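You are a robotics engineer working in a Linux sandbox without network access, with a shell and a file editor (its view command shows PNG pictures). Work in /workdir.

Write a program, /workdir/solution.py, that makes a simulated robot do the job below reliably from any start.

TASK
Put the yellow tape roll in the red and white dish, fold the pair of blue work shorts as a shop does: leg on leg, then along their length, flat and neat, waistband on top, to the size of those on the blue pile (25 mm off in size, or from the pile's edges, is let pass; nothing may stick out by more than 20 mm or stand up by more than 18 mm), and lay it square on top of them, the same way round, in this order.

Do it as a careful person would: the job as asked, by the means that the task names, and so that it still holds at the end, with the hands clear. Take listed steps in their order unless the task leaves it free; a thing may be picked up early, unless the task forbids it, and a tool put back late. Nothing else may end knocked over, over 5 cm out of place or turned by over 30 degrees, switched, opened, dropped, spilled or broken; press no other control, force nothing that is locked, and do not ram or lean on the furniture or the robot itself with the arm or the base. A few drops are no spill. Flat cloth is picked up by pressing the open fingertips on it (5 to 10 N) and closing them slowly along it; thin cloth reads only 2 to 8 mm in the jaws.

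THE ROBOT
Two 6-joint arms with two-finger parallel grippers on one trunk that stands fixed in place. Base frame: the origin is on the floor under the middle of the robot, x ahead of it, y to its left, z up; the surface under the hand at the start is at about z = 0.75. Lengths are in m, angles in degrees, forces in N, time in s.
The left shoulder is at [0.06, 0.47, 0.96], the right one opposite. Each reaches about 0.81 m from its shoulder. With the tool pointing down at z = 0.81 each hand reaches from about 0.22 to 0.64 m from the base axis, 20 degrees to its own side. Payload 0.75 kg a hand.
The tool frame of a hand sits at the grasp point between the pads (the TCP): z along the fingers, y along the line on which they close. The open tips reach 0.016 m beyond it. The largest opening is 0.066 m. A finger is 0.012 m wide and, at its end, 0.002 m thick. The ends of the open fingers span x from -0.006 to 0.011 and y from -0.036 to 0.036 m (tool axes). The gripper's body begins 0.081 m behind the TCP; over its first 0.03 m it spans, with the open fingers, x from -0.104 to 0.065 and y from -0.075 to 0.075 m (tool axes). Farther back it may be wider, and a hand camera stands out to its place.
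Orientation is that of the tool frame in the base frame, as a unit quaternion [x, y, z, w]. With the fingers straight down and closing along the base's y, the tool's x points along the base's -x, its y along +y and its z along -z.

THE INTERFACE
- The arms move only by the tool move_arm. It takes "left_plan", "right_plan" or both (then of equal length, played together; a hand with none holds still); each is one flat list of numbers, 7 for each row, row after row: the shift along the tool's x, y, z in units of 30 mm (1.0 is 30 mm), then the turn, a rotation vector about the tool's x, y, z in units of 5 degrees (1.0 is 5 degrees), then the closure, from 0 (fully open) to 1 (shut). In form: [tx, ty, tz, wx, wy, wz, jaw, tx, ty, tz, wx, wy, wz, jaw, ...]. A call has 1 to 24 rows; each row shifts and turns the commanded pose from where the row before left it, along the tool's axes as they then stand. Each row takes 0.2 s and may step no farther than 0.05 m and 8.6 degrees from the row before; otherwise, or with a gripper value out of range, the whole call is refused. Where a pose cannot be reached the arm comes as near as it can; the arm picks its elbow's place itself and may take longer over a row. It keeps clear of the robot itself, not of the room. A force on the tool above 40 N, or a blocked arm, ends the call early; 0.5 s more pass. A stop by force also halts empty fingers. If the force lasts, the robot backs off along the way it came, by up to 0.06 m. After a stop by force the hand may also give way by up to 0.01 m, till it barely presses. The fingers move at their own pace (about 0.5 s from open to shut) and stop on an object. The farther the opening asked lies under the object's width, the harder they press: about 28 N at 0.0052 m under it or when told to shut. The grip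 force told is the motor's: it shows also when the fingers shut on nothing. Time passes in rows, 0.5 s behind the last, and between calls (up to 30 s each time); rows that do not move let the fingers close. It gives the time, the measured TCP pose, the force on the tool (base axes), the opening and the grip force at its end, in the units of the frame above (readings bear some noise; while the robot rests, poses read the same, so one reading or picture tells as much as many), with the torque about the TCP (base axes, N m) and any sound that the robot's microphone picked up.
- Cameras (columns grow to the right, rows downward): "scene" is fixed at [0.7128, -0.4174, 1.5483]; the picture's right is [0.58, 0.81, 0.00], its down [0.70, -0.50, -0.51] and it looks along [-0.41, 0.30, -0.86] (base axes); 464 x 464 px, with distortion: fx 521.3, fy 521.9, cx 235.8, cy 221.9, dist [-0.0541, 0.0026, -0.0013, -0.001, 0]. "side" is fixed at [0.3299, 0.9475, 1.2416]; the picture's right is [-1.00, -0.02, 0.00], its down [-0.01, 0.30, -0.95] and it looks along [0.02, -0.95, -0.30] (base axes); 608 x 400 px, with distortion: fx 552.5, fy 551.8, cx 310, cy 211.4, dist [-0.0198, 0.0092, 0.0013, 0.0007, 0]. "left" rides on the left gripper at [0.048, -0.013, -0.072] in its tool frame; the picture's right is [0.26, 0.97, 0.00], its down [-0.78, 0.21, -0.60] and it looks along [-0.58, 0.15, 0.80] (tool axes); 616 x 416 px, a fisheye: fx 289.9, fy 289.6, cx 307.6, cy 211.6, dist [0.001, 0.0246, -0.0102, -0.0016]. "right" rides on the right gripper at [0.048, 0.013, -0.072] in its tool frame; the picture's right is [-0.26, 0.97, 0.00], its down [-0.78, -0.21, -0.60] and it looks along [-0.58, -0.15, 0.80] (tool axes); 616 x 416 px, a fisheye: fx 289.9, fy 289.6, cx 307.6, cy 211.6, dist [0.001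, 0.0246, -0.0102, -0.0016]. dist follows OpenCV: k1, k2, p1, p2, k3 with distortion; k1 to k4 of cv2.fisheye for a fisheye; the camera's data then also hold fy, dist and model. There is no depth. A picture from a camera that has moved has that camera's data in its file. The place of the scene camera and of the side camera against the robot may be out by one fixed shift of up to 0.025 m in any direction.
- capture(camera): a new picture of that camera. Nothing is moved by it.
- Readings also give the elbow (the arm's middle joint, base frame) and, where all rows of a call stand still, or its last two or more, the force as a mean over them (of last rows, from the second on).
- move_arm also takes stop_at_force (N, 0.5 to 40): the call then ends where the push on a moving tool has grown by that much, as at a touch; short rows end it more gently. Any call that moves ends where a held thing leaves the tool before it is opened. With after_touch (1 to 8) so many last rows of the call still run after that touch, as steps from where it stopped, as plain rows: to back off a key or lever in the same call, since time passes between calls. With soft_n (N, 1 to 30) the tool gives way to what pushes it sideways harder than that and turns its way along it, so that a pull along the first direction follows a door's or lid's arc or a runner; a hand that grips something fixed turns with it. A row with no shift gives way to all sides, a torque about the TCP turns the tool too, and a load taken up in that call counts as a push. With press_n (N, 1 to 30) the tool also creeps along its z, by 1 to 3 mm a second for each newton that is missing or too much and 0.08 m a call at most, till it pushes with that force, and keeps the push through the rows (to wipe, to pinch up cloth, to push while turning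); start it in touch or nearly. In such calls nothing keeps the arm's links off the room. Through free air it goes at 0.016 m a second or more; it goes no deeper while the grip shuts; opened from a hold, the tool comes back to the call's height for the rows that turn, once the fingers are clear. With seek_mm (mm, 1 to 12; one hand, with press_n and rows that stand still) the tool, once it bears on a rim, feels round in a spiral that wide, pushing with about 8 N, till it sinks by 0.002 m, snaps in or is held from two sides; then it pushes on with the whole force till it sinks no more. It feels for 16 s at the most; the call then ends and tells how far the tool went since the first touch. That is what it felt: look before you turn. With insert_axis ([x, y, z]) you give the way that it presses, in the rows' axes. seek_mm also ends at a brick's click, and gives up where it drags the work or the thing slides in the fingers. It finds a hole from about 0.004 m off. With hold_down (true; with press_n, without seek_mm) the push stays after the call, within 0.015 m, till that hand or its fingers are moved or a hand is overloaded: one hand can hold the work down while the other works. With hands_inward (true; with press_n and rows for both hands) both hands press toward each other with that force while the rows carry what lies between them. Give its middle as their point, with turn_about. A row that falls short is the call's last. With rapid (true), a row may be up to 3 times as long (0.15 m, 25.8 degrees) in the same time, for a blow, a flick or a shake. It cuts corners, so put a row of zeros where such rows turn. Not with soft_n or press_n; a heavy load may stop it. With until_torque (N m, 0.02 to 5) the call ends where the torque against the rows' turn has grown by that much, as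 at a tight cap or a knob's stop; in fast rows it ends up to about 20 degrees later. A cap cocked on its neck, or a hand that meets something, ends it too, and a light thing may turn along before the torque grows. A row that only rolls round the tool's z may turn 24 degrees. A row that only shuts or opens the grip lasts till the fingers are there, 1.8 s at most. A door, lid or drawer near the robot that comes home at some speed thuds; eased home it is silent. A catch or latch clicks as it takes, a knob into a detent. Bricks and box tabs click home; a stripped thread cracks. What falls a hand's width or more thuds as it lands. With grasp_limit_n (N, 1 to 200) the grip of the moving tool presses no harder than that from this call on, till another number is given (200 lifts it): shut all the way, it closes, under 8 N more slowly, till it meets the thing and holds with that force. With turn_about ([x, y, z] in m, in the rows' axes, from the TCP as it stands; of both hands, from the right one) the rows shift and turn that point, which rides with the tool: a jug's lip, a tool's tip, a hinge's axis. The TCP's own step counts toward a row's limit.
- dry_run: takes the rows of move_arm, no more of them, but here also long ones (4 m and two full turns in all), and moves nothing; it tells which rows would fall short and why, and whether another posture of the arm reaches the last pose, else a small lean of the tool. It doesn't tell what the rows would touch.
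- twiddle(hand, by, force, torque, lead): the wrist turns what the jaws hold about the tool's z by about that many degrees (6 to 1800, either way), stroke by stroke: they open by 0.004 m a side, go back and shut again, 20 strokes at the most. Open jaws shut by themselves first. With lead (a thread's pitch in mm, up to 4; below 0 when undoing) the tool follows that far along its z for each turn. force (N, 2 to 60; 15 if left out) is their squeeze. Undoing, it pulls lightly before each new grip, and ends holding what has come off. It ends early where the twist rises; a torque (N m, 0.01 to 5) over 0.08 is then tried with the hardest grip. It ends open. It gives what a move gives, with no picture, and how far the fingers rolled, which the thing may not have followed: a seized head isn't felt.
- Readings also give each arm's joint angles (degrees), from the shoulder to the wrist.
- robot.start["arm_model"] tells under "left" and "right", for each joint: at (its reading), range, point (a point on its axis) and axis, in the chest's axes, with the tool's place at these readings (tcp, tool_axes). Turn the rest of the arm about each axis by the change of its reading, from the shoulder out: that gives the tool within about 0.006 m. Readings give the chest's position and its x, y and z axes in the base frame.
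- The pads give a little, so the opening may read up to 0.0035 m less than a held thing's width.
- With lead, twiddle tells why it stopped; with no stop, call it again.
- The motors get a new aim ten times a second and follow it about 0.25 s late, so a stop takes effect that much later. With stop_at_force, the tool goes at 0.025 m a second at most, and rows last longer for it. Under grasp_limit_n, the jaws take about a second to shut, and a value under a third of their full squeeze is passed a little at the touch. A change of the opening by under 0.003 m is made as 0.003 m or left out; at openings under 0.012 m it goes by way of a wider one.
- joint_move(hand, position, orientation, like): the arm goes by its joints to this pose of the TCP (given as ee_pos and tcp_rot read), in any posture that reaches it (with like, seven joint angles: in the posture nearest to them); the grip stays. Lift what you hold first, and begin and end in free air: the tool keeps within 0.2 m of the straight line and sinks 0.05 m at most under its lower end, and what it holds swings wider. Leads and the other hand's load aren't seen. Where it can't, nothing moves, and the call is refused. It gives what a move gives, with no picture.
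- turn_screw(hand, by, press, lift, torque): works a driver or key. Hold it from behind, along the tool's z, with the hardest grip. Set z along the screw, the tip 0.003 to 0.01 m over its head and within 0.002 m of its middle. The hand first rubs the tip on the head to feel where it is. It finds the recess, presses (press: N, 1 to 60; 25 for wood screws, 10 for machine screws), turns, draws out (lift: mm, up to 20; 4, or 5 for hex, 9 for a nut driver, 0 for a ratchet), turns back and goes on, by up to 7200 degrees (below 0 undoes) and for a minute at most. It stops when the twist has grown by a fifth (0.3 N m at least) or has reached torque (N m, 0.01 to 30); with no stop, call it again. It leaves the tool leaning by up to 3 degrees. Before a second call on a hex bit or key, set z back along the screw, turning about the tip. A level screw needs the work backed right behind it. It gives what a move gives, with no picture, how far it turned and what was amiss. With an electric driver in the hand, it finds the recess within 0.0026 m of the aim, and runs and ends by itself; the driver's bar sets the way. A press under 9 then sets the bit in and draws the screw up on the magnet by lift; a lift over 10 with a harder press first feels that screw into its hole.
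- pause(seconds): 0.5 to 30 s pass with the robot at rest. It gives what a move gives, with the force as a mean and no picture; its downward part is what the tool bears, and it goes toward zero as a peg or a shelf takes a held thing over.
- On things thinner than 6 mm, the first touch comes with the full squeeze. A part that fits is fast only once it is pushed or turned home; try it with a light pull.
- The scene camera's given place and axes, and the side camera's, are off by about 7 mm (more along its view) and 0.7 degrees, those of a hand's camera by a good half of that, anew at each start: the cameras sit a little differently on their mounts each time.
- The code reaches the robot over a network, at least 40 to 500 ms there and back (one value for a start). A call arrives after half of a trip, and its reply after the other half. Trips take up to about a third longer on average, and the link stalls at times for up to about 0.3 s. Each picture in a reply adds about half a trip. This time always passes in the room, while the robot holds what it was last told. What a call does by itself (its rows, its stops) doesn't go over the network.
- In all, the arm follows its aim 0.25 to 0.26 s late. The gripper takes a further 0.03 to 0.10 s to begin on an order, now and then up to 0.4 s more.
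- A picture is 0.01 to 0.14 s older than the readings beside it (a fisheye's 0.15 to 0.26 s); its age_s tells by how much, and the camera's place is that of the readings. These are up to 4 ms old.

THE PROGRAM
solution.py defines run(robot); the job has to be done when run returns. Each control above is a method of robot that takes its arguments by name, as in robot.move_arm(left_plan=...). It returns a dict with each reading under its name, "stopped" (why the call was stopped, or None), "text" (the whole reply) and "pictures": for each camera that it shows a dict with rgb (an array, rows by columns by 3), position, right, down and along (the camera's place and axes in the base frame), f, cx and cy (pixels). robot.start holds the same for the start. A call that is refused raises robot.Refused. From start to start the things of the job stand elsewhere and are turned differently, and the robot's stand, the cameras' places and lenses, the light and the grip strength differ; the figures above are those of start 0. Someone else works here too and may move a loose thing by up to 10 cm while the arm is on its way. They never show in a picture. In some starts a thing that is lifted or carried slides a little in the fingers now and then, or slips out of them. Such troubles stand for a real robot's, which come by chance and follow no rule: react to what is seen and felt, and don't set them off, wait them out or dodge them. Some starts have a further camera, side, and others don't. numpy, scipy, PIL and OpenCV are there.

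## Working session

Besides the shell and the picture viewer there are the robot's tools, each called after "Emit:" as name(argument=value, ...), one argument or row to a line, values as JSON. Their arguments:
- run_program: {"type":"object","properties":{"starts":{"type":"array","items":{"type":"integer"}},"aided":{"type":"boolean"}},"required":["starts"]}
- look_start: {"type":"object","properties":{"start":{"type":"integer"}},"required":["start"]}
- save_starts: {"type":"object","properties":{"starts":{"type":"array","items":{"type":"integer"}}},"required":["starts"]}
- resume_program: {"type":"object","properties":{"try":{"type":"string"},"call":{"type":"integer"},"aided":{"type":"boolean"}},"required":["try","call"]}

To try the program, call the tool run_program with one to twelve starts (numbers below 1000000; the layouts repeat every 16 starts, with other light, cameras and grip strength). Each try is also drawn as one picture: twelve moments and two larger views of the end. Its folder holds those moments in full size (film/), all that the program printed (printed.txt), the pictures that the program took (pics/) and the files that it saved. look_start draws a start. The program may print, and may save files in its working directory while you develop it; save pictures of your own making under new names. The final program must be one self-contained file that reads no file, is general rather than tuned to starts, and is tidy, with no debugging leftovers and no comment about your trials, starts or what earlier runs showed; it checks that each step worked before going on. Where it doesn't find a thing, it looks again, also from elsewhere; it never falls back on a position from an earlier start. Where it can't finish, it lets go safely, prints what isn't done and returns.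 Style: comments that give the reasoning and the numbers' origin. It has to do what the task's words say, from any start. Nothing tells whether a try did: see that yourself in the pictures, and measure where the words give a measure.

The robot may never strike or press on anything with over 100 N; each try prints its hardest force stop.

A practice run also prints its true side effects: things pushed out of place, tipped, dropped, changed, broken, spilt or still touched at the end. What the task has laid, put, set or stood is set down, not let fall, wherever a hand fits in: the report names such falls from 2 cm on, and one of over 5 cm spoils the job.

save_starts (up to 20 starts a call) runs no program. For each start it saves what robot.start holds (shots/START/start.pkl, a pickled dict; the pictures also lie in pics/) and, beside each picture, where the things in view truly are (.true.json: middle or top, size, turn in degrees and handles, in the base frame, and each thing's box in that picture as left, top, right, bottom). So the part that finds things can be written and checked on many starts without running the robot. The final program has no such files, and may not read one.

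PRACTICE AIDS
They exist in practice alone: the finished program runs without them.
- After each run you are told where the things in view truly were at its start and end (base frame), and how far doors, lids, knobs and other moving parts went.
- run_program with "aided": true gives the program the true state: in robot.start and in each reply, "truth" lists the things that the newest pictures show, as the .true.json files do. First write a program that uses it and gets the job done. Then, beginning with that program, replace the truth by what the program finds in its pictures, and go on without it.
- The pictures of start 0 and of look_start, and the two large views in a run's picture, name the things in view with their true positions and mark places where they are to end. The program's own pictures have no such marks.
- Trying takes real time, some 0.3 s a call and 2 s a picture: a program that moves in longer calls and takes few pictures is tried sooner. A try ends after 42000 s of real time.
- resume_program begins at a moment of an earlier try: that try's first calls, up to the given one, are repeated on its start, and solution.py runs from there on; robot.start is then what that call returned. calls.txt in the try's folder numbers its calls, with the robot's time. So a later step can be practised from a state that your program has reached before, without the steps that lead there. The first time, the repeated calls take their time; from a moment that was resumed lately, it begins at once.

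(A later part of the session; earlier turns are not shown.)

```bash
cd /workdir; cat src/e_fold.py; cat tmp/fin.py
```

```text
# ---------------------------------------------------------------- leg on leg
# The left leg goes onto the right one, which gives the pile's way round. Cloth stays flat where it
# is pulled and rucks where it is pushed, so the shorts are first drawn round by their left side
# till both hands can reach the right side, where that has to be laid.

CLOTH = TABLE + 0.002
HEM_OPENING = 0.046
HEM_FINGER = np.array([0.016, -0.008])   # the outer finger's place in the hem's corner
HEM_CLOSING = -65                        # and the heading from it to the inner finger
SCOOP_LEAN, SCOOP_TOWARD = 52, -57
SCOOP_DEPTH, SCOOP_RETREAT = 0.024, 0.014
NECK_GOAL = np.array([0.41, 0.32])
SWEEP_RISE = 0.008
FACING = {'left': -90, 'right': 90}      # jaws along the seam, turned so that no wrist meets its stop


def check_grips(arms, hands):
    if not all(arms.holds(hand) for hand in hands):
        raise Failed('the shorts slipped out of the fingers')


def find_corner(arms, hand, shape, guess, viewpoint):
    """Measure a corner from close by with the hand that is to take it."""
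    for height in (0.0, 0.05, 0.1):
        position, axes = viewpoint(guess)
        arms.move({hand: [reaching(hand, position + height * UP, axes)]}, openings={hand: OPEN})
        views = [arms.look(hand)]
        corner, seen = fit_shape(views, shape, search_shape(views, shape, guess, 0.04, 20), first=0.015)
        if seen > 0.6 * shape.lengths.sum():
            return corner
    raise Failed('a corner of the shorts is not to be seen')


def draw_hem_in(arms, shorts):
    """Slide the left hem toward the middle, into the right hand's reach; say where its corner may be."""
    way = [tips_at(shorts.at(u, v, CLOTH), tool(shorts.angle + yaw))
           for u, v, yaw in ((0.049, 0.242, -90), (0.06, 0.13, -80), (0.095, 0.024, -68))]
    arms.approach({'left': way[0]}, 0.053)
    arms.touch({'left': way[0]}, 4)
    arms.move({'left': way[1:]}, speed=0.12, press_n=4)
    arms.move({'left': [raised(way[-1], 0.1)]})
    return Frame(shorts.to_base((0.006, 0.078)), shorts.angle + 33)


def scoop_pose(corner, inside):
    """The hand leaning sideways, its lower fingertip on the table `inside` of the waist's side."""
    toward = corner.angle + SCOOP_TOWARD
    return tips_at(corner.at(-0.026, -inside, TABLE), tool(toward + 90, SCOOP_LEAN, toward), OPEN / 2 + 0.001)


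def take_waist(arms, corner):
    """Slide one finger under the waist's corner; a pinch would leave a lasting crease in the band.

    Gives the place of the grip in the shorts' frame.
    """
    for attempt in range(3):
        corner = find_corner(arms, 'left', WAIST_CORNER, corner, lambda at: raised(scoop_pose(at, -0.03), 0.09))
        depth = SCOOP_DEPTH + 0.006 * attempt
        start, end = scoop_pose(corner, -0.018), scoop_pose(corner, depth)
        push = dict(insert_axis=(-UP @ start[1]).tolist())
        arms.move({'left': [raised(start, 0.016)]})
        arms.touch({'left': start}, 3 + attempt, **push)
        # Friction on the table holds the soft arm back by some 12 mm.
        arms.move({'left': [scoop_pose(corner, depth + 0.012)]}, speed=0.05, press_n=3 + attempt, **push)
        inside = depth + (corner.to_own(end[0][:2]) - corner.to_own(arms.place('left')[:2]))[1]
        # Closing, the lower finger goes forward too and would ruck the band, so the hand gives way.
        back = xyz(-SCOOP_RETREAT * (attempt == 0) * unit(corner.angle + SCOOP_TOWARD))
        arms.move({'left': [(arms.place('left') + back, end[1])]}, openings={'left': 0.0}, touching=True)
        arms.clamp(['left'])
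        arms.lift(['left'], 0.03)
        if arms.holds('left'):
            return np.array([LENGTH - 0.02, WAIST - inside + 0.004])
        arms.move({'left': [raised(start, 0.03)]}, openings={'left': OPEN})
    raise Failed('the waist would not be picked up')


def hem_pose(corner):
    point = corner.at(*HEM_FINGER + HEM_OPENING / 2 * unit(HEM_CLOSING), CLOTH)
    yaw = corner.angle + HEM_CLOSING + 90
    # It leans only about the line on which the jaws close, so that both fingers bear alike.
    return tips_at(point, reaching('right', point + TIP * UP, tool(yaw), yaw)[1])


def take_hem(arms, corner):
    """Pinch the hem's corner; give the place of the grip in the shorts' frame."""
    for attempt in range(3):
        corner = find_corner(arms, 'right', HEM_CORNER, corner, lambda at: raised(hem_pose(at), 0.1))
        poses = {'right': hem_pose(corner)}
        arms.approach(poses, HEM_OPENING)
        arms.touch(poses, 7 + attempt)
        arms.pinch(poses, 7 + attempt, 2)
        arms.lift(['right'], 0.03)
        if arms.holds('right'):
            # The leg hangs from where the inner finger came down.
            return (0, HEM) + HEM_FINGER + HEM_OPENING * unit(HEM_CLOSING)
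        arms.grip({'right': HEM_OPENING})
    raise Failed('the hem would not be picked up')


def flap_point(shorts, grip, angle, tautness=1.0, base=0.77):
    """Where a grip on the left half is when that stands at an angle from the table."""
    across, height = tautness * grip[1] * unit(angle)
    return shorts.at(grip[0], across, base + height)


def draw_round(arms, shorts, grips):
    """Lift the left half and draw the waist to the left; the right half swings after it. Give its frame."""
    neck = shorts.to_base((LENGTH, 0))
    hem_yaw = heading_of(-arms.pose('right')[1][:, 0])
    arms.move({'right': [reaching('right', xyz(arms.place('right'), 0.86), tool(hem_yaw))]}, speed=0.16)
    ways = {hand: [] for hand in HANDS}
    for share in (0.1, 0.25, 0.5, 0.75, 1.0):
        step = share * (NECK_GOAL - neck)
        # The right half trails from the neck along a line 29 degrees off the middle seam.
        angle = trailing(shorts.angle + 29, step, 0.42) - 29
        moved = Frame(neck + step - LENGTH * unit(angle), angle)
        toward = angle + SCOOP_TOWARD - 18 * share
        ways['left'].append((flap_point(moved, grips['left'], 32), tool(toward + 90, SCOOP_LEAN + (22 - SCOOP_LEAN) * share, toward)))
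        ways['right'].append(reaching('right', flap_point(moved, grips['right'], 60 + 25 * share, 0.95),
                                      tool(hem_yaw + 15 * share)))
    arms.move(ways, speed=0.16)
    check_grips(arms, HANDS)
    # The slack in the lifted half leaves the other one 10 mm and 2 degrees short of that. The right
    # arm may hide most of its outline, but any piece of it that shows improves on this reckoning.
    reckoned = Frame(moved.to_base((-0.008, 0.006)), moved.angle - 2)
    return fit_shape([arms.look('scene')], LOWER_HALF, reckoned, slack=(0.015, 2.5))[0]


def lay_flap(arms, shorts, grips):
    """Take the left half over the middle seam, a little slack, and lay it on the right one."""
    ways = {hand: [] for hand in HANDS}
    for angle, tautness, base in ((95, 0.9, 0.77), (130, 0.88, 0.77), (160, 0.93, 0.77), (180, 1.01, 0.79)):
        left, right = (flap_point(shorts, grips[hand], angle, tautness, base) for hand in HANDS)
        # The waist's edge has to end up pointing outward, so that hand leans back as far as it can.
        leans = [tool(shorts.angle, lean, shorts.angle + 90) for lean in range(min(25, angle - 90), -1, -1)]
        upright = reaching('left', left, tool(shorts.angle))[1]
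        ways['left'].append((left, next((axes for axes in leans if in_reach('left', left, axes)), upright)))
        ways['right'].append(reaching('right', right, tool(shorts.angle - (90 + HEM_CLOSING) * (angle / 90 - 1))))
    arms.move(ways, speed=0.16)
    check_grips(arms, HANDS)
    arms.settle({hand: ways[hand][-1] for hand in HANDS}, 0.007)
    arms.grip({'left': 0.026, 'right': HEM_OPENING})
    clear = left + xyz(0.045 * unit(shorts.angle - 90), 0.004)
    arms.move({'left': [reaching('left', clear + height * UP, tool(shorts.angle)) for height in (0, 0.07)],
               'right': [raised(ways['right'][-1], height) for height in (0.03, 0.07)]}, speed=0.15)


def stroke_outward(arms, shorts, stations):
    """Brush outward just over the cloth; that unrolls an edge which stayed turned up, and drags nothing."""
    def pose(hand, inside, height):
        u = stations[hand]
        return reaching(hand, shorts.at(u, inside - np.interp(u, *SIDE.T), height), tool(shorts.angle + FACING[hand]))

    starts = {hand: pose(hand, 0.15, CLOTH + TIP + 0.003) for hand in stations}
    arms.approach(starts, 0.04)
    arms.touch(starts, 2)
    heights = {hand: arms.place(hand)[2] + SWEEP_RISE for hand in stations}
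    for inside in (0.15, 0.115, 0.075, 0.035, -0.005):
        arms.move({hand: [pose(hand, inside, heights[hand])] for hand in stations}, speed=0.12)
    arms.move({hand: [pose(hand, 0.015, heights[hand] + 0.06)] for hand in stations})


def find_strip(arms, guess):
    for height in (1.05, 1.12):
        arms.move({hand: [reaching(hand, guess.at(u, v, height), tool(guess.angle + FACING[hand]))]
                   for hand, u, v in (('left', 0.36, -0.03), ('right', 0.04, -0.26))}, openings=dict.fromkeys(HANDS, OPEN))
        views = [arms.look(camera) for camera in HANDS + ('scene',)]
        strip, seen = fit_shape(views, STRIP, search_shape(views, STRIP, guess, 0.06, 10))
        if seen > 0.7:
            return strip
    raise Failed('the legs do not lie on each other')


def fold_leg_on_leg(arms, shorts):
    hem_corner = draw_hem_in(arms, shorts)
    # The slide draws the waist's corner some 20 mm toward the hem.
    grips = {'left': take_waist(arms, Frame(shorts.to_base((LENGTH - 0.02, WAIST)), shorts.angle + 5)),
             'right': take_hem(arms, hem_corner)}
    shorts = draw_round(arms, shorts, grips)
    lay_flap(arms, shorts, grips)
    stroke_outward(arms, shorts, {'left': 0.31, 'right': 0.05})
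    arms.move({'left': [PILE_VIEW]}, openings={'left': OPEN})   # out of the other hand's way
    stroke_outward(arms, shorts, {'right': 0.17})
    return shorts


# ---------------------------------------------------------------- along their length
# Both hands pinch the line of the fold and lift it till both ends hang. Laid down backward, the
# legs go under and the waistband lies on top.

# The grips' u and v. A fold at u = 0.202 leaves the waist half as long as the pile. Its bend takes up
# 3 mm more, and the end that is let go first rolls on by another 9 mm.
FOLD_GRIPS = {'left': (0.205, -0.04), 'right': (0.214, -0.25)}
PRESS_TILT = {'left': 0, 'right': -3}   # about the tool's x; so far out, pressing tips the right hand the other way
ONE_LEG = 0.004                   # doubled in the jaws, a leg's two sheets read up to this
BOTH_LEGS = 0.0055                # and all four sheets 6 to 8 mm
PLEATED = 0.0081                  # any wider, the outer leg lies in two pleats that shut the inner one out
LAID = Frame((0.46, 0.31), -48)   # as near to the pile as the right hand can lay it
CARRY_SLACK = 0.004               # the arms err by this much, and a taut fold draws the inner leg out of the jaws
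LAY_DOWN = ((0.27, 1.04), (0.22, 0.99), (0.15, 0.94), (0.025, 0.815), (0.0, 0.795))   # u and z of the grips


def fold_axes(hand, angle):
    """The jaws across the fold. The hands face each other and lean apart, which leaves 40 mm between them."""
    return tool(angle + FACING[hand], 12)


def tilted(axes, angle):
    return axes @ rotation(np.radians([angle, 0, 0]))


def fold_poses(frame, u, height, span):
    """Both hands on the fold, which is `span` long between them."""
    left = FOLD_GRIPS['left'][1]
    right = left - span + (CARRY_SLACK if height > 0.9 else 0)
    return {hand: reaching(hand, frame.at(u, v, height), fold_axes(hand, frame.angle)) for hand, v in zip(HANDS, (left, right))}


def press_on_fold(arms, poses, force):
    """Bear on the strip with open fingers, and level the first of these hands if it needs that.

    A finger that bears alone on the legs' side gathers the cloth badly, most of all by the crotch,
    where their edges lie loose. That shows as some 0.3 N m about the tool's x, and a turn of
    2 degrees lowers the other finger by 2 mm.
    """
    hand, (position, axes) = next(iter(poses.items()))
    sense = -np.sign(FACING[hand])
    arms.approach(poses, OPEN)
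    free = arms.torque(hand)[0]
    arms.touch(poses, force)
    for turn in (2, 3.5):
        if sense * (arms.torque(hand)[0] - free) < 0.15:
            return
        arms.touch({hand: (position, tilted(axes, sense * turn))}, force)


def holds_both_legs(arms, hand):
    """By the middle seam the legs are joined, so pleats in the left hand do no harm."""
    return arms.holds(hand, BOTH_LEGS) and (hand == 'left' or arms.width(hand) < PLEATED)


def pinch_fold(arms, strip):
    points = {hand: strip.at(*grip, CLOTH + 0.003) for hand, grip in FOLD_GRIPS.items()}
    # A pressing hand creeps away from its shoulder by about 6 mm.
    poses = {hand: tips_at(point + xyz(0.006 * unit(heading_of(SHOULDER[hand] - point))),
                           tilted(fold_axes(hand, strip.angle), PRESS_TILT[hand]))
             for hand, point in points.items()}
    for force in (8, 10, 12):
        press_on_fold(arms, poses, force)
        arms.pinch(poses, force, 3)
        arms.lift(poses, 0.03)
        poses = {hand: pose for hand, pose in poses.items() if not holds_both_legs(arms, hand)}
        if not poses:
            return
        if force < 12:   # spread the top sheet again, or the next pinch would gather it twice over
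            arms.touch(poses, force)
            arms.grip(dict.fromkeys(poses, OPEN), 3, press_n=force)
    check_grips(arms, HANDS)


def check_fold(arms):
    """The waistband has to lie flat on top of both legs; give the frame of that top half."""
    for spot in ((0.42, -0.10, 1.05), (0.34, -0.16, 1.1)):
        arms.move({'right': [reaching('right', spot, tool(90))]}, openings={'right': OPEN})
        views = [arms.look('right'), arms.look('scene')]
        top, seen = fit_shape(views, BAND_CORNER, search_shape(views, BAND_CORNER, LAID, 0.06, 15))
        # From the left hand the band's inner end lies 8 degrees off u; a leg that swung loose turns it far more.
        skew = heading_of(top.to_base(BAND_CORNER.corners[1]) - arms.place('left')[:2]) - LAID.angle - 8
        if seen > 0.13 and abs(skew) < 13:
            return top
    raise Failed('the second fold did not come to lie flat and even')


def fold_along_length(arms, strip):
    """Ends with the left hand still holding the corner where the two folds meet; gives the top half's frame."""
    pinch_fold(arms, strip)
    span = np.linalg.norm((arms.place('left') - arms.place('right'))[:2])

    def carry(way, speed):
        stages = [fold_poses(*stage, span) for stage in way]
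        arms.move({hand: [stage[hand] for stage in stages] for hand in HANDS}, speed=speed)

    carry([(strip, 0.245, 0.92)], 0.18)
    lifted, hung = strip.to_base((0.29, 0)), LAID.to_base((LAY_DOWN[0][0], 0))
    carry([(Frame(lifted + share * (hung - lifted), strip.angle + share * (LAID.angle - strip.angle)), 0, LAY_DOWN[0][1])
           for share in np.linspace(0, 1, 5)], 0.18)
    carry([(LAID, u, height) for u, height in LAY_DOWN[1:]], 0.16)
    check_grips(arms, HANDS)
    if not arms.holds('right', ONE_LEG):
        raise Failed('the inner leg slipped out of the fingers')
    arms.grip({'right': 0.033})
    arms.move({'right': [fold_poses(LAID, u, height, span)['right'] for u, height in ((-0.01, 0.835), (0.03, 0.93))]})
    return check_fold(arms)
# usage: fin.py run : final state in the pile's frame (mm), heights along the way
import sys,re; sys.path.insert(0,'dev')
from off import *
run=int(sys.argv[1]); mm=lambda a:np.round(np.array(a)*1000).astype(int).tolist()
for s in starts(run):
    try: L=log(run,s)
    except Exception: print(s,'no log'); continue
    txt=open(f'runs/{run:03d}_start{s}/dbg.txt').read()
    S=[(e[0].split()[2].split(':')[0],o) for e in L if e[0].startswith('cap') for o in e[1].get('truth',[]) if o['name'].startswith('pair')]
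    P=[o for o in truths(L,'folded pair of blue work shorts') if o['centre'][2]>0.77]
    fr=lambda o:Frame(np.array(o['centre'][:2])+turned([-0.139,0.1585],o['yaw']+90),o['yaw']+90)
    p0,p=fr(P[0]),fr(P[-1]); o=S[-1][1]
    m=re.findall(r"fit PILE guess .*? -> \[ *([\d.]+) +([\d.]+) *\] (-?[\d.]+) seen [\d.]+ left",txt)
    f=Frame(list(map(float,m[-1][:2])),float(m[-1][2]))
    var=re.search('variant(.*)',txt); 
    print('==',s,var.group(1) if var else '','pile moved',mm(np.array(P[-1]['centre'][:2])-P[0]['centre'][:2]),P[-1]['yaw']-P[0]['yaw'],'fit err',mm(p0.to_own(f.to_base((0.139,-0.158)))-(0.139,-0.158)),'%.1f'%(f.angle-p0.angle), 'FAILED '+txt.strip().split('\n')[-1] if 'Traceback' in txt else '')
    own=lambda q:mm(np.r_[p.to_own(q[:2]),q[2]-0.782])
    print('   ext',[own(q) for q in o['corners']],'hemL,R',*[own(q) for q in o['own_corners'][:2]],'waistR,L',*[own(q) for q in o['own_corners'][2:]],'neck',own(o['neck']))
    seq=[]
    for t,o in S:
        if t in('released','find_strip'): x='%s %d/%d'%(t[:6],*mm([o['own_corners'][3][2]-0.75,o['top_z']-0.75]))
        elif t in('placed','end') or t.startswith('pat'): x='%s %d/%d'%(t,*mm([o['own_corners'][3][2]-0.782,o['top_z']-0.782]))
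        else: continue
        if x not in seq: seq.append(x)
    print('   ',', '.join(seq))
```

Emit:
run_program(
  starts=[193,203,202,101,120,121,122,123,134,136,141,159],
  aided=true,
)

```text
start 193: the program ran to its end; ended at 240 s after 195 calls; force stops 0; side effects: none; picture: runs/056_start193/film.png
truly, at the start (base frame, m): yellow tape roll middle [0.492, -0.317, 0.759], turned -62.0 degrees; pocket dish top [0.304, -0.387, 0.758], turned -103.0 degrees; pair of blue work shorts middle [0.461, 0.02, 0.753], its own corners (two of the hem, then the upper outer ends) [[0.223, 0.337, 0.756], [0.223, -0.297, 0.756], [0.703, -0.178, 0.757], [0.702, 0.214, 0.761]], the middle of its top edge [0.703, 0.02, 0.752], 100% lying open; red and white dish middle [0.304, -0.387, 0.767], turned -103.0 degrees
truly, at the end (base frame, m): yellow tape roll middle [0.293, -0.392, 0.767], turned -60.0 degrees; pocket dish top [0.301, -0.389, 0.758], turned -103.0 degrees; pair of blue work shorts middle [0.374, 0.542, 0.79], its own corners (two of the hem, then the upper outer ends) [[0.45, 0.375, 0.783], [0.471, 0.385, 0.781], [0.528, 0.487, 0.784], [0.515, 0.474, 0.792]], the middle of its top edge [0.524, 0.668, 0.796], 32% lying open; folded pair of blue work shorts middle [0.389, 0.517, 0.774], turned -90.0 degrees; folded pair of blue work shorts middle [0.384, 0.51, 0.758], turned -93.0 degrees; red and white dish middle [0.301, -0.389, 0.767], turned -103.0 degrees
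The tape roll is in the dish and the shorts lie folded on the pile.

start 203: the program ran to its end; ended at 197 s after 163 calls; force stops 0; side effects: none; picture: runs/056_start203/film.png
truly, at the start (base frame, m): yellow tape roll middle [0.499, -0.321, 0.759], turned -73.0 degrees; pocket dish top [0.301, -0.389, 0.758], turned -126.0 degrees; pair of blue work shorts middle [0.461, 0.02, 0.753], its own corners (two of the hem, then the upper outer ends) [[0.223, 0.337, 0.756], [0.223, -0.297, 0.756], [0.703, -0.178, 0.757], [0.702, 0.214, 0.761]], the middle of its top edge [0.703, 0.02, 0.752], 100% lying open; red and white dish middle [0.301, -0.389, 0.767], turned -126.0 degrees
truly, at the end (base frame, m): yellow tape roll middle [0.293, -0.393, 0.767], turned -63.0 degrees; pocket dish top [0.301, -0.389, 0.758], turned -126.0 degrees; pair of blue work shorts middle [0.445, 0.563, 0.791], its own corners (two of the hem, then the upper outer ends) [[0.51, 0.394, 0.788], [0.541, 0.409, 0.778], [0.596, 0.499, 0.785], [0.582, 0.487, 0.794]], the middle of its top edge [0.6, 0.681, 0.794], 32% lying open; folded pair of blue work shorts middle [0.454, 0.536, 0.774], turned -94.0 degrees; folded pair of blue work shorts middle [0.448, 0.53, 0.758], turned -96.0 degrees; red and white dish middle [0.301, -0.389, 0.767], turned -126.0 degrees
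The tape roll is in the dish and the shorts lie folded on the pile.

start 202: the program ran to its end; ended at 245 s after 168 calls; force stops 0; side effects: none; picture: runs/056_start202/film.png
truly, at the start (base frame, m): yellow tape roll middle [0.472, -0.365, 0.759], turned -118.0 degrees; pocket dish top [0.277, -0.418, 0.758], turned -84.0 degrees; pair of blue work shorts middle [0.461, 0.02, 0.753], its own corners (two of the hem, then the upper outer ends) [[0.223, 0.337, 0.756], [0.223, -0.297, 0.756], [0.703, -0.178, 0.757], [0.702, 0.215, 0.761]], the middle of its top edge [0.703, 0.02, 0.752], 100% lying open; red and white dish middle [0.277, -0.418, 0.767], turned -84.0 degrees
truly, at the end (base frame, m): yellow tape roll middle [0.272, -0.425, 0.767], turned -110.0 degrees; pocket dish top [0.277, -0.418, 0.758], turned -84.0 degrees; pair of blue work shorts middle [0.458, 0.531, 0.791], its own corners (two of the hem, then the upper outer ends) [[0.515, 0.36, 0.776], [0.547, 0.363, 0.768], [0.608, 0.465, 0.784], [0.584, 0.471, 0.807]], the middle of its top edge [0.603, 0.661, 0.793], 32% lying open; folded pair of blue work shorts middle [0.463, 0.52, 0.774], turned -90.0 degrees; folded pair of blue work shorts middle [0.457, 0.514, 0.758], turned -92.0 degrees
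The tape roll is in the dish and the shorts lie folded on the pile.

start 101: the program ran to its end; ended at 229 s after 168 calls; force stops 0; side effects: none; picture: runs/056_start101/film.png
truly, at the start (base frame, m): yellow tape roll middle [0.545, -0.309, 0.759], turned -59.0 degrees; pocket dish top [0.271, -0.401, 0.758], turned -105.0 degrees; pair of blue work shorts middle [0.461, 0.02, 0.753], its own corners (two of the hem, then the upper outer ends) [[0.223, 0.337, 0.756], [0.223, -0.297, 0.756], [0.703, -0.178, 0.757], [0.702, 0.215, 0.761]], the middle of its top edge [0.703, 0.02, 0.752], 100% lying open; red and white dish middle [0.271, -0.401, 0.767], turned -105.0 degrees
truly, at the end (base frame, m): yellow tape roll middle [0.265, -0.402, 0.767], turned -53.0 degrees; pocket dish top [0.271, -0.401, 0.758], turned -105.0 degrees; pair of blue work shorts middle [0.355, 0.562, 0.79], its own corners (two of the hem, then the upper outer ends) [[0.43, 0.377, 0.795], [0.457, 0.399, 0.788], [0.512, 0.545, 0.784], [0.505, 0.526, 0.792]], the middle of its top edge [0.478, 0.719, 0.794], 33% lying open; folded pair of blue work shorts middle [0.364, 0.53, 0.774], turned -84.0 degrees; folded pair of blue work shorts middle [0.359, 0.523, 0.758], turned -86.0 degrees
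The tape roll is in the dish and the shorts lie folded on the pile.

start 120: the program ran to its end; ended at 265 s after 178 calls; force stops 0; side effects: none; picture: runs/056_start120/film.png
truly, at the start (base frame, m): yellow tape roll middle [0.447, -0.381, 0.759], turned -121.0 degrees; pocket dish top [0.267, -0.413, 0.758], turned -102.0 degrees; pair of blue work shorts middle [0.461, 0.02, 0.753], its own corners (two of the hem, then the upper outer ends) [[0.223, 0.337, 0.756], [0.223, -0.297, 0.756], [0.703, -0.178, 0.757], [0.702, 0.215, 0.761]], the middle of its top edge [0.703, 0.02, 0.752], 100% lying open; red and white dish middle [0.267, -0.413, 0.767], turned -102.0 degrees
truly, at the end (base frame, m): yellow tape roll middle [0.264, -0.415, 0.767], turned -118.0 degrees; pocket dish top [0.267, -0.413, 0.758], turned -102.0 degrees; pair of blue work shorts middle [0.404, 0.545, 0.79], its own corners (two of the hem, then the upper outer ends) [[0.459, 0.372, 0.789], [0.472, 0.374, 0.792], [0.558, 0.473, 0.786], [0.548, 0.478, 0.799]], the middle of its top edge [0.565, 0.67, 0.789], 32% lying open; folded pair of blue work shorts middle [0.418, 0.524, 0.774], turned -91.0 degrees; folded pair of blue work shorts middle [0.416, 0.515, 0.758], turned -94.0 degrees
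The tape roll is in the dish and the shorts lie folded on the pile.

start 121: the program ran to its end; ended at 227 s after 163 calls; force stops 0; side effects: none; picture: runs/056_start121/film.png
truly, at the start (base frame, m): yellow tape roll middle [0.459, -0.309, 0.759], turned -74.0 degrees; pocket dish top [0.3, -0.409, 0.758], turned -96.0 degrees; pair of blue work shorts middle [0.461, 0.02, 0.753], its own corners (two of the hem, then the upper outer ends) [[0.223, 0.337, 0.756], [0.223, -0.297, 0.756], [0.703, -0.178, 0.757], [0.702, 0.214, 0.761]], the middle of its top edge [0.703, 0.02, 0.752], 100% lying open; red and white dish middle [0.3, -0.409, 0.767], turned -96.0 degrees
truly, at the end (base frame, m): yellow tape roll middle [0.297, -0.409, 0.767], turned -73.0 degrees; pair of blue work shorts middle [0.354, 0.576, 0.79], its own corners (two of the hem, then the upper outer ends) [[0.429, 0.411, 0.783], [0.468, 0.434, 0.78], [0.513, 0.529, 0.785], [0.492, 0.519, 0.794]], the middle of its top edge [0.496, 0.712, 0.795], 32% lying open; folded pair of blue work shorts middle [0.362, 0.539, 0.774], turned -89.0 degrees; folded pair of blue work shorts middle [0.356, 0.532, 0.758], turned -92.0 degrees
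Not done: laying them square on the pile. Reason: cloth shows beyond the edges of the pile.

start 122: the program ran to its end; ended at 277 s after 161 calls; force stops 0; side effects: none; picture: runs/056_start122/film.png
truly, at the start (base frame, m): yellow tape roll middle [0.472, -0.365, 0.759], turned -118.0 degrees; pocket dish top [0.277, -0.418, 0.758], turned -84.0 degrees; pair of blue work shorts middle [0.461, 0.02, 0.753], its own corners (two of the hem, then the upper outer ends) [[0.223, 0.337, 0.756], [0.223, -0.297, 0.756], [0.703, -0.178, 0.757], [0.702, 0.215, 0.761]], the middle of its top edge [0.703, 0.02, 0.752], 100% lying open; red and white dish middle [0.277, -0.418, 0.767], turned -84.0 degrees
truly, at the end (base frame, m): yellow tape roll middle [0.274, -0.421, 0.767], turned -111.0 degrees; pair of blue work shorts middle [0.444, 0.552, 0.791], its own corners (two of the hem, then the upper outer ends) [[0.515, 0.392, 0.786], [0.546, 0.405, 0.786], [0.596, 0.478, 0.786], [0.575, 0.477, 0.795]], the middle of its top edge [0.598, 0.67, 0.794], 31% lying open; folded pair of blue work shorts middle [0.463, 0.52, 0.774], turned -90.0 degrees; folded pair of blue work shorts middle [0.457, 0.514, 0.758], turned -92.0 degrees
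The tape roll is in the dish and the shorts lie folded on the pile.

start 123: the program ran to its end; ended at 247 s after 192 calls; force stops 0; side effects: none; picture: runs/056_start123/film.png
truly, at the start (base frame, m): yellow tape roll middle [0.499, -0.321, 0.759], turned -73.0 degrees; pocket dish top [0.301, -0.389, 0.758], turned -126.0 degrees; pair of blue work shorts middle [0.461, 0.02, 0.753], its own corners (two of the hem, then the upper outer ends) [[0.223, 0.337, 0.756], [0.223, -0.297, 0.756], [0.703, -0.178, 0.757], [0.702, 0.214, 0.761]], the middle of its top edge [0.703, 0.02, 0.752], 100% lying open; red and white dish middle [0.301, -0.389, 0.767], turned -126.0 degrees
truly, at the end (base frame, m): yellow tape roll middle [0.293, -0.391, 0.767], turned -71.0 degrees; pocket dish top [0.301, -0.389, 0.758], turned -126.0 degrees; pair of blue work shorts middle [0.442, 0.564, 0.79], its own corners (two of the hem, then the upper outer ends) [[0.495, 0.393, 0.783], [0.518, 0.399, 0.784], [0.595, 0.49, 0.786], [0.58, 0.496, 0.798]], the middle of its top edge [0.603, 0.688, 0.787], 31% lying open; folded pair of blue work shorts middle [0.452, 0.537, 0.774], turned -93.0 degrees; folded pair of blue work shorts middle [0.448, 0.53, 0.758], turned -96.0 degrees; red and white dish middle [0.301, -0.389, 0.767], turned -126.0 degrees
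The tape roll is in the dish and the shorts lie folded on the pile.

start 134: the program ran to its end; ended at 213 s after 165 calls; force stops 0; side effects: none; picture: runs/056_start134/film.png
truly, at the start (base frame, m): yellow tape roll middle [0.515, -0.305, 0.759], turned -96.0 degrees; pocket dish top [0.28, -0.403, 0.758], turned -98.0 degrees; pair of blue work shorts middle [0.461, 0.02, 0.753], its own corners (two of the hem, then the upper outer ends) [[0.223, 0.337, 0.756], [0.223, -0.297, 0.756], [0.703, -0.178, 0.757], [0.702, 0.215, 0.761]], the middle of its top edge [0.703, 0.02, 0.752], 100% lying open; red and white dish middle [0.28, -0.403, 0.767], turned -98.0 degrees
truly, at the end (base frame, m): yellow tape roll middle [0.271, -0.408, 0.767], turned -90.0 degrees; pocket dish top [0.28, -0.403, 0.758], turned -98.0 degrees; pair of blue work shorts middle [0.357, 0.574, 0.791], its own corners (two of the hem, then the upper outer ends) [[0.429, 0.398, 0.78], [0.459, 0.411, 0.787], [0.502, 0.529, 0.784], [0.502, 0.522, 0.794]], the middle of its top edge [0.49, 0.716, 0.798], 31% lying open; folded pair of blue work shorts middle [0.364, 0.545, 0.774], turned -88.0 degrees; folded pair of blue work shorts middle [0.366, 0.534, 0.758], turned -92.0 degrees
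The tape roll is in the dish and the shorts lie folded on the pile.

start 136: the program ran to its end; ended at 246 s after 163 calls; force stops 0; side effects: none; picture: runs/056_start136/film.png
truly, at the start (base frame, m): yellow tape roll middle [0.447, -0.381, 0.759], turned -121.0 degrees; pocket dish top [0.267, -0.413, 0.758], turned -102.0 degrees; pair of blue work shorts middle [0.461, 0.02, 0.753], its own corners (two of the hem, then the upper outer ends) [[0.223, 0.337, 0.756], [0.223, -0.297, 0.756], [0.703, -0.178, 0.757], [0.702, 0.214, 0.761]], the middle of its top edge [0.703, 0.02, 0.752], 100% lying open; red and white dish middle [0.267, -0.413, 0.767], turned -102.0 degrees
truly, at the end (base frame, m): yellow tape roll middle [0.262, -0.414, 0.767], turned -117.0 degrees; pocket dish top [0.267, -0.413, 0.758], turned -102.0 degrees; pair of blue work shorts middle [0.407, 0.544, 0.79], its own corners (two of the hem, then the upper outer ends) [[0.466, 0.373, 0.783], [0.487, 0.38, 0.787], [0.565, 0.476, 0.785], [0.55, 0.479, 0.795]], the middle of its top edge [0.563, 0.672, 0.79], 32% lying open; folded pair of blue work shorts middle [0.42, 0.522, 0.774], turned -91.0 degrees; folded pair of blue work shorts middle [0.416, 0.515, 0.758], turned -94.0 degrees
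The tape roll is in the dish and the shorts lie folded on the pile.

start 141: the program ran to its end; ended at 235 s after 183 calls; force stops 0; side effects: none; picture: runs/056_start141/film.png
truly, at the start (base frame, m): yellow tape roll middle [0.482, -0.406, 0.759], turned -99.0 degrees; pocket dish top [0.315, -0.411, 0.758], turned -88.0 degrees; pair of blue work shorts middle [0.461, 0.02, 0.753], its own corners (two of the hem, then the upper outer ends) [[0.223, 0.337, 0.756], [0.223, -0.297, 0.756], [0.703, -0.178, 0.757], [0.702, 0.215, 0.761]], the middle of its top edge [0.703, 0.02, 0.752], 100% lying open; red and white dish middle [0.315, -0.411, 0.767], turned -88.0 degrees
truly, at the end (base frame, m): yellow tape roll middle [0.309, -0.414, 0.767], turned -97.0 degrees; pocket dish top [0.315, -0.411, 0.758], turned -88.0 degrees; pair of blue work shorts middle [0.367, 0.56, 0.79], its own corners (two of the hem, then the upper outer ends) [[0.435, 0.385, 0.784], [0.467, 0.408, 0.79], [0.521, 0.512, 0.785], [0.514, 0.51, 0.793]], the middle of its top edge [0.513, 0.701, 0.795], 32% lying open; folded pair of blue work shorts middle [0.385, 0.527, 0.774], turned -88.0 degrees; folded pair of blue work shorts middle [0.38, 0.521, 0.758], turned -91.0 degrees; red and white dish middle [0.315, -0.411, 0.767], turned -88.0 degrees
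The tape roll is in the dish and the shorts lie folded on the pile.

start 159: the program ran to its end; ended at 243 s after 195 calls; force stops 0; side effects: none; picture: runs/056_start159/film.png
truly, at the start (base frame, m): yellow tape roll middle [0.499, -0.348, 0.759], turned -62.0 degrees; pocket dish top [0.313, -0.381, 0.758], turned -99.0 degrees; pair of blue work shorts middle [0.461, 0.02, 0.753], its own corners (two of the hem, then the upper outer ends) [[0.223, 0.337, 0.756], [0.223, -0.297, 0.756], [0.703, -0.178, 0.757], [0.702, 0.215, 0.761]], the middle of its top edge [0.703, 0.02, 0.752], 100% lying open; red and white dish middle [0.313, -0.381, 0.767], turned -99.0 degrees
truly, at the end (base frame, m): yellow tape roll middle [0.302, -0.382, 0.767], turned -57.0 degrees; pocket dish top [0.312, -0.381, 0.758], turned -99.0 degrees; pair of blue work shorts middle [0.427, 0.542, 0.79], its own corners (two of the hem, then the upper outer ends) [[0.479, 0.369, 0.786], [0.518, 0.37, 0.784], [0.59, 0.493, 0.784], [0.577, 0.5, 0.797]], the middle of its top edge [0.57, 0.691, 0.788], 33% lying open; folded pair of blue work shorts middle [0.442, 0.519, 0.774], turned -85.0 degrees; folded pair of blue work shorts middle [0.437, 0.513, 0.758], turned -88.0 degrees; red and white dish middle [0.312, -0.381, 0.767], turned -99.0 degrees
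The tape roll is in the dish and the shorts lie folded on the pile.
```

```bash
cd /workdir; python3 tmp/fin.py 56 | grep -v '^    *$'; for s in 193 203 202 101 120 121 122 123 134 136 141 159; do echo $s $(grep -h -E "askew|fit HEAP" runs/056_start$s/dbg.txt | cut -c1-140 | sed 's/guess.*->//' | tr '\n' '|'); done
```

```text
== 101  pile moved [0, 0] 0.0 fit err [-3, 7] 0.1 
   ext [[218, -299, 6], [272, 24, 5], [18, 5, 17], [5, -268, 10]] hemL,R [189, -318, 13] [218, -299, 6] waistR,L [288, -159, 2] [279, -177, 10] neck [272, 18, 12]
    find_s 21/25, end 10/26
== 120  pile moved [-3, 3] 0.0 fit err [9, 1] -0.7 
   ext [[283, -10, 7], [9, -1, 5], [-8, -266, 6], [196, -308, 10]] hemL,R [183, -310, 7] [196, -308, 10] waistR,L [280, -207, 4] [270, -202, 17] neck [283, -10, 7]
    find_s 19/47, end 17/24
== 121  pile moved [0, 1] 0.0 fit err [2, -1] -0.1 
   ext [[243, -265, -2], [274, 16, 5], [6, 6, 18], [8, -262, 4]] hemL,R [204, -288, 1] [243, -265, -2] waistR,L [290, -171, 3] [269, -181, 12] neck [276, 12, 13]
    find_s 16/45, end 12/24
== 122  pile moved [0, 0] 0.0 fit err [-1, -1] 0.2 
   ext [[274, -8, 12], [-5, 5, 4], [-7, -256, 6], [222, -273, 4]] hemL,R [191, -286, 4] [222, -273, 4] waistR,L [272, -200, 4] [251, -202, 13] neck [274, -8, 12]
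    find_s 17/43, end 13/29
== 123  pile moved [-2, 1] 1.0 fit err [3, 2] -0.3 
   ext [[282, 0, 5], [11, 1, 10], [0, -264, 4], [212, -293, 2]] hemL,R [189, -300, 1] [212, -293, 2] waistR,L [284, -198, 4] [269, -193, 16] neck [282, 0, 5]
    find_s 19/45, end 16/22
== 134  pile moved [-9, 5] 1.0 fit err [-1, 0] -0.2 
   ext [[229, -296, 5], [271, 8, 16], [18, 5, 6], [15, -270, 11]] hemL,R [199, -308, -2] [229, -296, 5] waistR,L [276, -179, 2] [276, -186, 12] neck [271, 8, 16]
    find_s 20/35, end 12/26
== 136  pile moved [-1, 1] 0.0 fit err [10, 0] -1.0 
   ext [[279, -6, 8], [4, -3, 7], [-1, -271, 4], [208, -299, 5]] hemL,R [188, -307, 1] [208, -299, 5] waistR,L [285, -202, 3] [270, -199, 13] neck [279, -6, 8]
    find_s 18/47, end 13/23
== 141  pile moved [0, 0] 0.0 fit err [0, -1] 0.7 
   ext [[217, -280, 8], [273, 11, 13], [2, 7, 21], [4, -267, 11]] hemL,R [184, -302, 2] [217, -280, 8] waistR,L [274, -178, 3] [267, -180, 11] neck [273, 11, 13]
    find_s 16/39, end 11/27
== 159  pile moved [0, 0] 0.0 fit err [2, 2] -0.2 
   ext [[202, -314, 2], [282, 2, 6], [9, -6, 12], [-1, -276, -3]] hemL,R [163, -311, 4] [202, -314, 2] waistR,L [284, -197, 2] [272, -189, 15] neck [282, 2, 6]
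    find_s 22/42, end 15/25
== 193  pile moved [0, 1] 0.0 fit err [7, -5] -0.1 
   ext [[221, -290, -1], [275, 0, 6], [1, -1, 20], [2, -274, 15]] hemL,R [200, -300, 1] [221, -290, -1] waistR,L [278, -188, 2] [265, -202, 10] neck [274, -7, 14]
    find_s 16/39, end 10/25
== 202  pile moved [0, 0] 0.0 fit err [-2, -1] 0.1 
   ext [[279, -17, 11], [18, -14, 12], [-4, -270, 10], [223, -316, -14]] hemL,R [191, -318, -6] [223, -316, -14] waistR,L [284, -213, 2] [260, -208, 25] neck [279, -17, 11]
    find_s 16/36, end 25/28
== 203  pile moved [0, 0] 0.0 fit err [5, 2] 0.0 
   ext [[274, 3, 4], [4, -2, 18], [6, -270, 9], [235, -279, -4]] hemL,R [205, -296, 6] [235, -279, -4] waistR,L [283, -186, 3] [270, -198, 12] neck [275, -4, 12]
    find_s 19/42, end 12/25
193 144 cap left band_askew:1195 corners [[0.438, 0.295, 0.751], [0.487, 0.245, 0.752], [0.589, 0.317, 0.753], [0.579, 0.308, 0.766]] top 0.927 |askew -6.0| fit HEAP [0.25 0.666] -0.5 seen 0.72 left w=[ 2.5 0.3 -2.7] dp=[0. 0. 3.]| fit HEAP [0.254 0.662] 0.4 seen 0.54 left w=[ 2.7 0.3 -2.9] dp=[-0. 1. 1.]|
203 113 cap left band_askew:1195 corners [[0.497, 0.275, 0.753], [0.539, 0.263, 0.752], [0.638, 0.324, 0.753], [0.629, 0.319, 0.767]] top 0.926 |askew -3.7| fit HEAP [0.325 0.701] -4.1 seen 0.73 left w=[ 0.9 -0.5 2.8] dp=[0. 0. 4.]| fit HEAP [0.332 0.7 ] -3.8 seen 0.50 left w=[0.8 0.1 2.8] dp=[-0. 0. 1.]|
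202 118 cap left band_askew:1195 corners [[0.494, 0.283, 0.751], [0.54, 0.227, 0.752], [0.646, 0.288, 0.755], [0.636, 0.297, 0.771]] top 0.913 n|askew -2.0| fit HEAP [0.322 0.663] 0.6 seen 0.84 left w=[-1.5 -2.9 4.1] dp=[0. 1. 7.]| fit HEAP [0.323 0.67 ] -0.5 seen 0.45 left w=[-1. -2.4 4.4] dp=[0. 1. 0.]|
101 118 cap left band_askew:1195 corners [[0.449, 0.276, 0.754], [0.495, 0.277, 0.754], [0.605, 0.404, 0.753], [0.598, 0.386, 0.761]] top 0.927 |askew 0.8| fit HEAP [0.193 0.68 ] 8.7 seen 0.83 left w=[-4.9 0.3 4.4] dp=[ 1. -0. 1.]| fit HEAP [0.215 0.681] 6.7 seen 0.71 left w=[-4.8 1.6 5.1] dp=[-1. -0. -0.]|
120 128 cap left band_askew:1195 corners [[0.478, 0.268, 0.752], [0.486, 0.25, 0.752], [0.62, 0.312, 0.754], [0.622, 0.32, 0.769]] top 0.924 nec|askew 1.4| fit HEAP [0.292 0.688] -2.8 seen 0.80 left w=[3.5 2.2 0.2] dp=[-1. -0. 3.]| fit HEAP [0.288 0.679] -2.0 seen 0.59 left w=[ 4. 1.7 -0. ] dp=[-0. 1. 2.]|
121 111 cap left band_askew:1195 corners [[0.438, 0.283, 0.751], [0.493, 0.279, 0.753], [0.58, 0.356, 0.754], [0.567, 0.348, 0.765]] top 0.925 n|askew -10.0| fit HEAP [0.222 0.693] 2.2 seen 0.71 left w=[ 0.2 -2.2 0.8] dp=[0. 0. 4.]| fit HEAP [0.228 0.696] 1.8 seen 0.49 left w=[ 0.1 -1.8 1.1] dp=[-0. -0. 0.]|
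122 111 cap left band_askew:1195 corners [[0.496, 0.275, 0.753], [0.54, 0.259, 0.752], [0.636, 0.3, 0.754], [0.622, 0.305, 0.762]] top 0.924 nec|askew -5.8| fit HEAP [0.319 0.672] -0.9 seen 0.73 left w=[-1.1 -3. 4.3] dp=[0. 0. 3.]| fit HEAP [0.32 0.679] -1.4 seen 0.55 left w=[-1.4 -2.2 4.4] dp=[ 0. -0. 2.]|
123 142 cap left band_askew:1195 corners [[0.488, 0.322, 0.751], [0.529, 0.265, 0.752], [0.645, 0.323, 0.754], [0.643, 0.331, 0.772]] top 0.927 |askew 0.9| fit HEAP [0.325 0.701] -3.9 seen 0.78 left w=[ 0.3 -0.4 2.7] dp=[-0. 0. 4.]| fit HEAP [0.326 0.701] -3.4 seen 0.56 left w=[0.6 0. 2.6] dp=[-0. 0. 2.]|
134 115 cap left band_askew:1195 corners [[0.477, 0.285, 0.752], [0.517, 0.28, 0.754], [0.599, 0.387, 0.752], [0.606, 0.378, 0.764]] top 0.927 n|askew 4.8| fit HEAP [0.224 0.696] 2.4 seen 0.56 left w=[-2.5 -2.3 0.7] dp=[0. 0. 1.]| fit HEAP [0.234 0.702] 1.6 seen 0.54 left w=[-2.6 -1.6 1.2] dp=[-1. -0. 1.]|
136 113 cap left band_askew:1195 corners [[0.465, 0.268, 0.751], [0.496, 0.251, 0.754], [0.618, 0.307, 0.754], [0.61, 0.314, 0.767]] top 0.923 n|askew -2.1| fit HEAP [0.294 0.682] -1.1 seen 0.79 left w=[4.1 1.5 0.2] dp=[-0. 0. 2.]| fit HEAP [0.292 0.677] -1.4 seen 0.56 left w=[4.5 1.3 0.1] dp=[-0. 1. 2.]|
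141 133 cap left band_askew:1195 corners [[0.432, 0.311, 0.751], [0.495, 0.269, 0.757], [0.594, 0.345, 0.753], [0.589, 0.343, 0.765]] top 0.925 |askew -6.6| fit HEAP [0.232 0.677] 3.8 seen 0.77 left w=[-0.5 -0.8 -0.2] dp=[1. 0. 3.]| fit HEAP [0.238 0.679] 3.2 seen 0.55 left w=[-0.5 -0.4 -0. ] dp=[ 0. -0. -0.]|
159 145 cap left band_askew:1195 corners [[0.48, 0.33, 0.751], [0.508, 0.252, 0.752], [0.644, 0.323, 0.754], [0.645, 0.334, 0.772]] top 0.923 ne|askew 0.9| fit HEAP [0.29 0.665] 4.6 seen 0.80 left w=[0.6 1.8 0.4] dp=[0. 0. 2.]| fit HEAP [0.291 0.661] 4.5 seen 0.58 left w=[1.2 1.9 0.2] dp=[-0. 1. 1.]|
```

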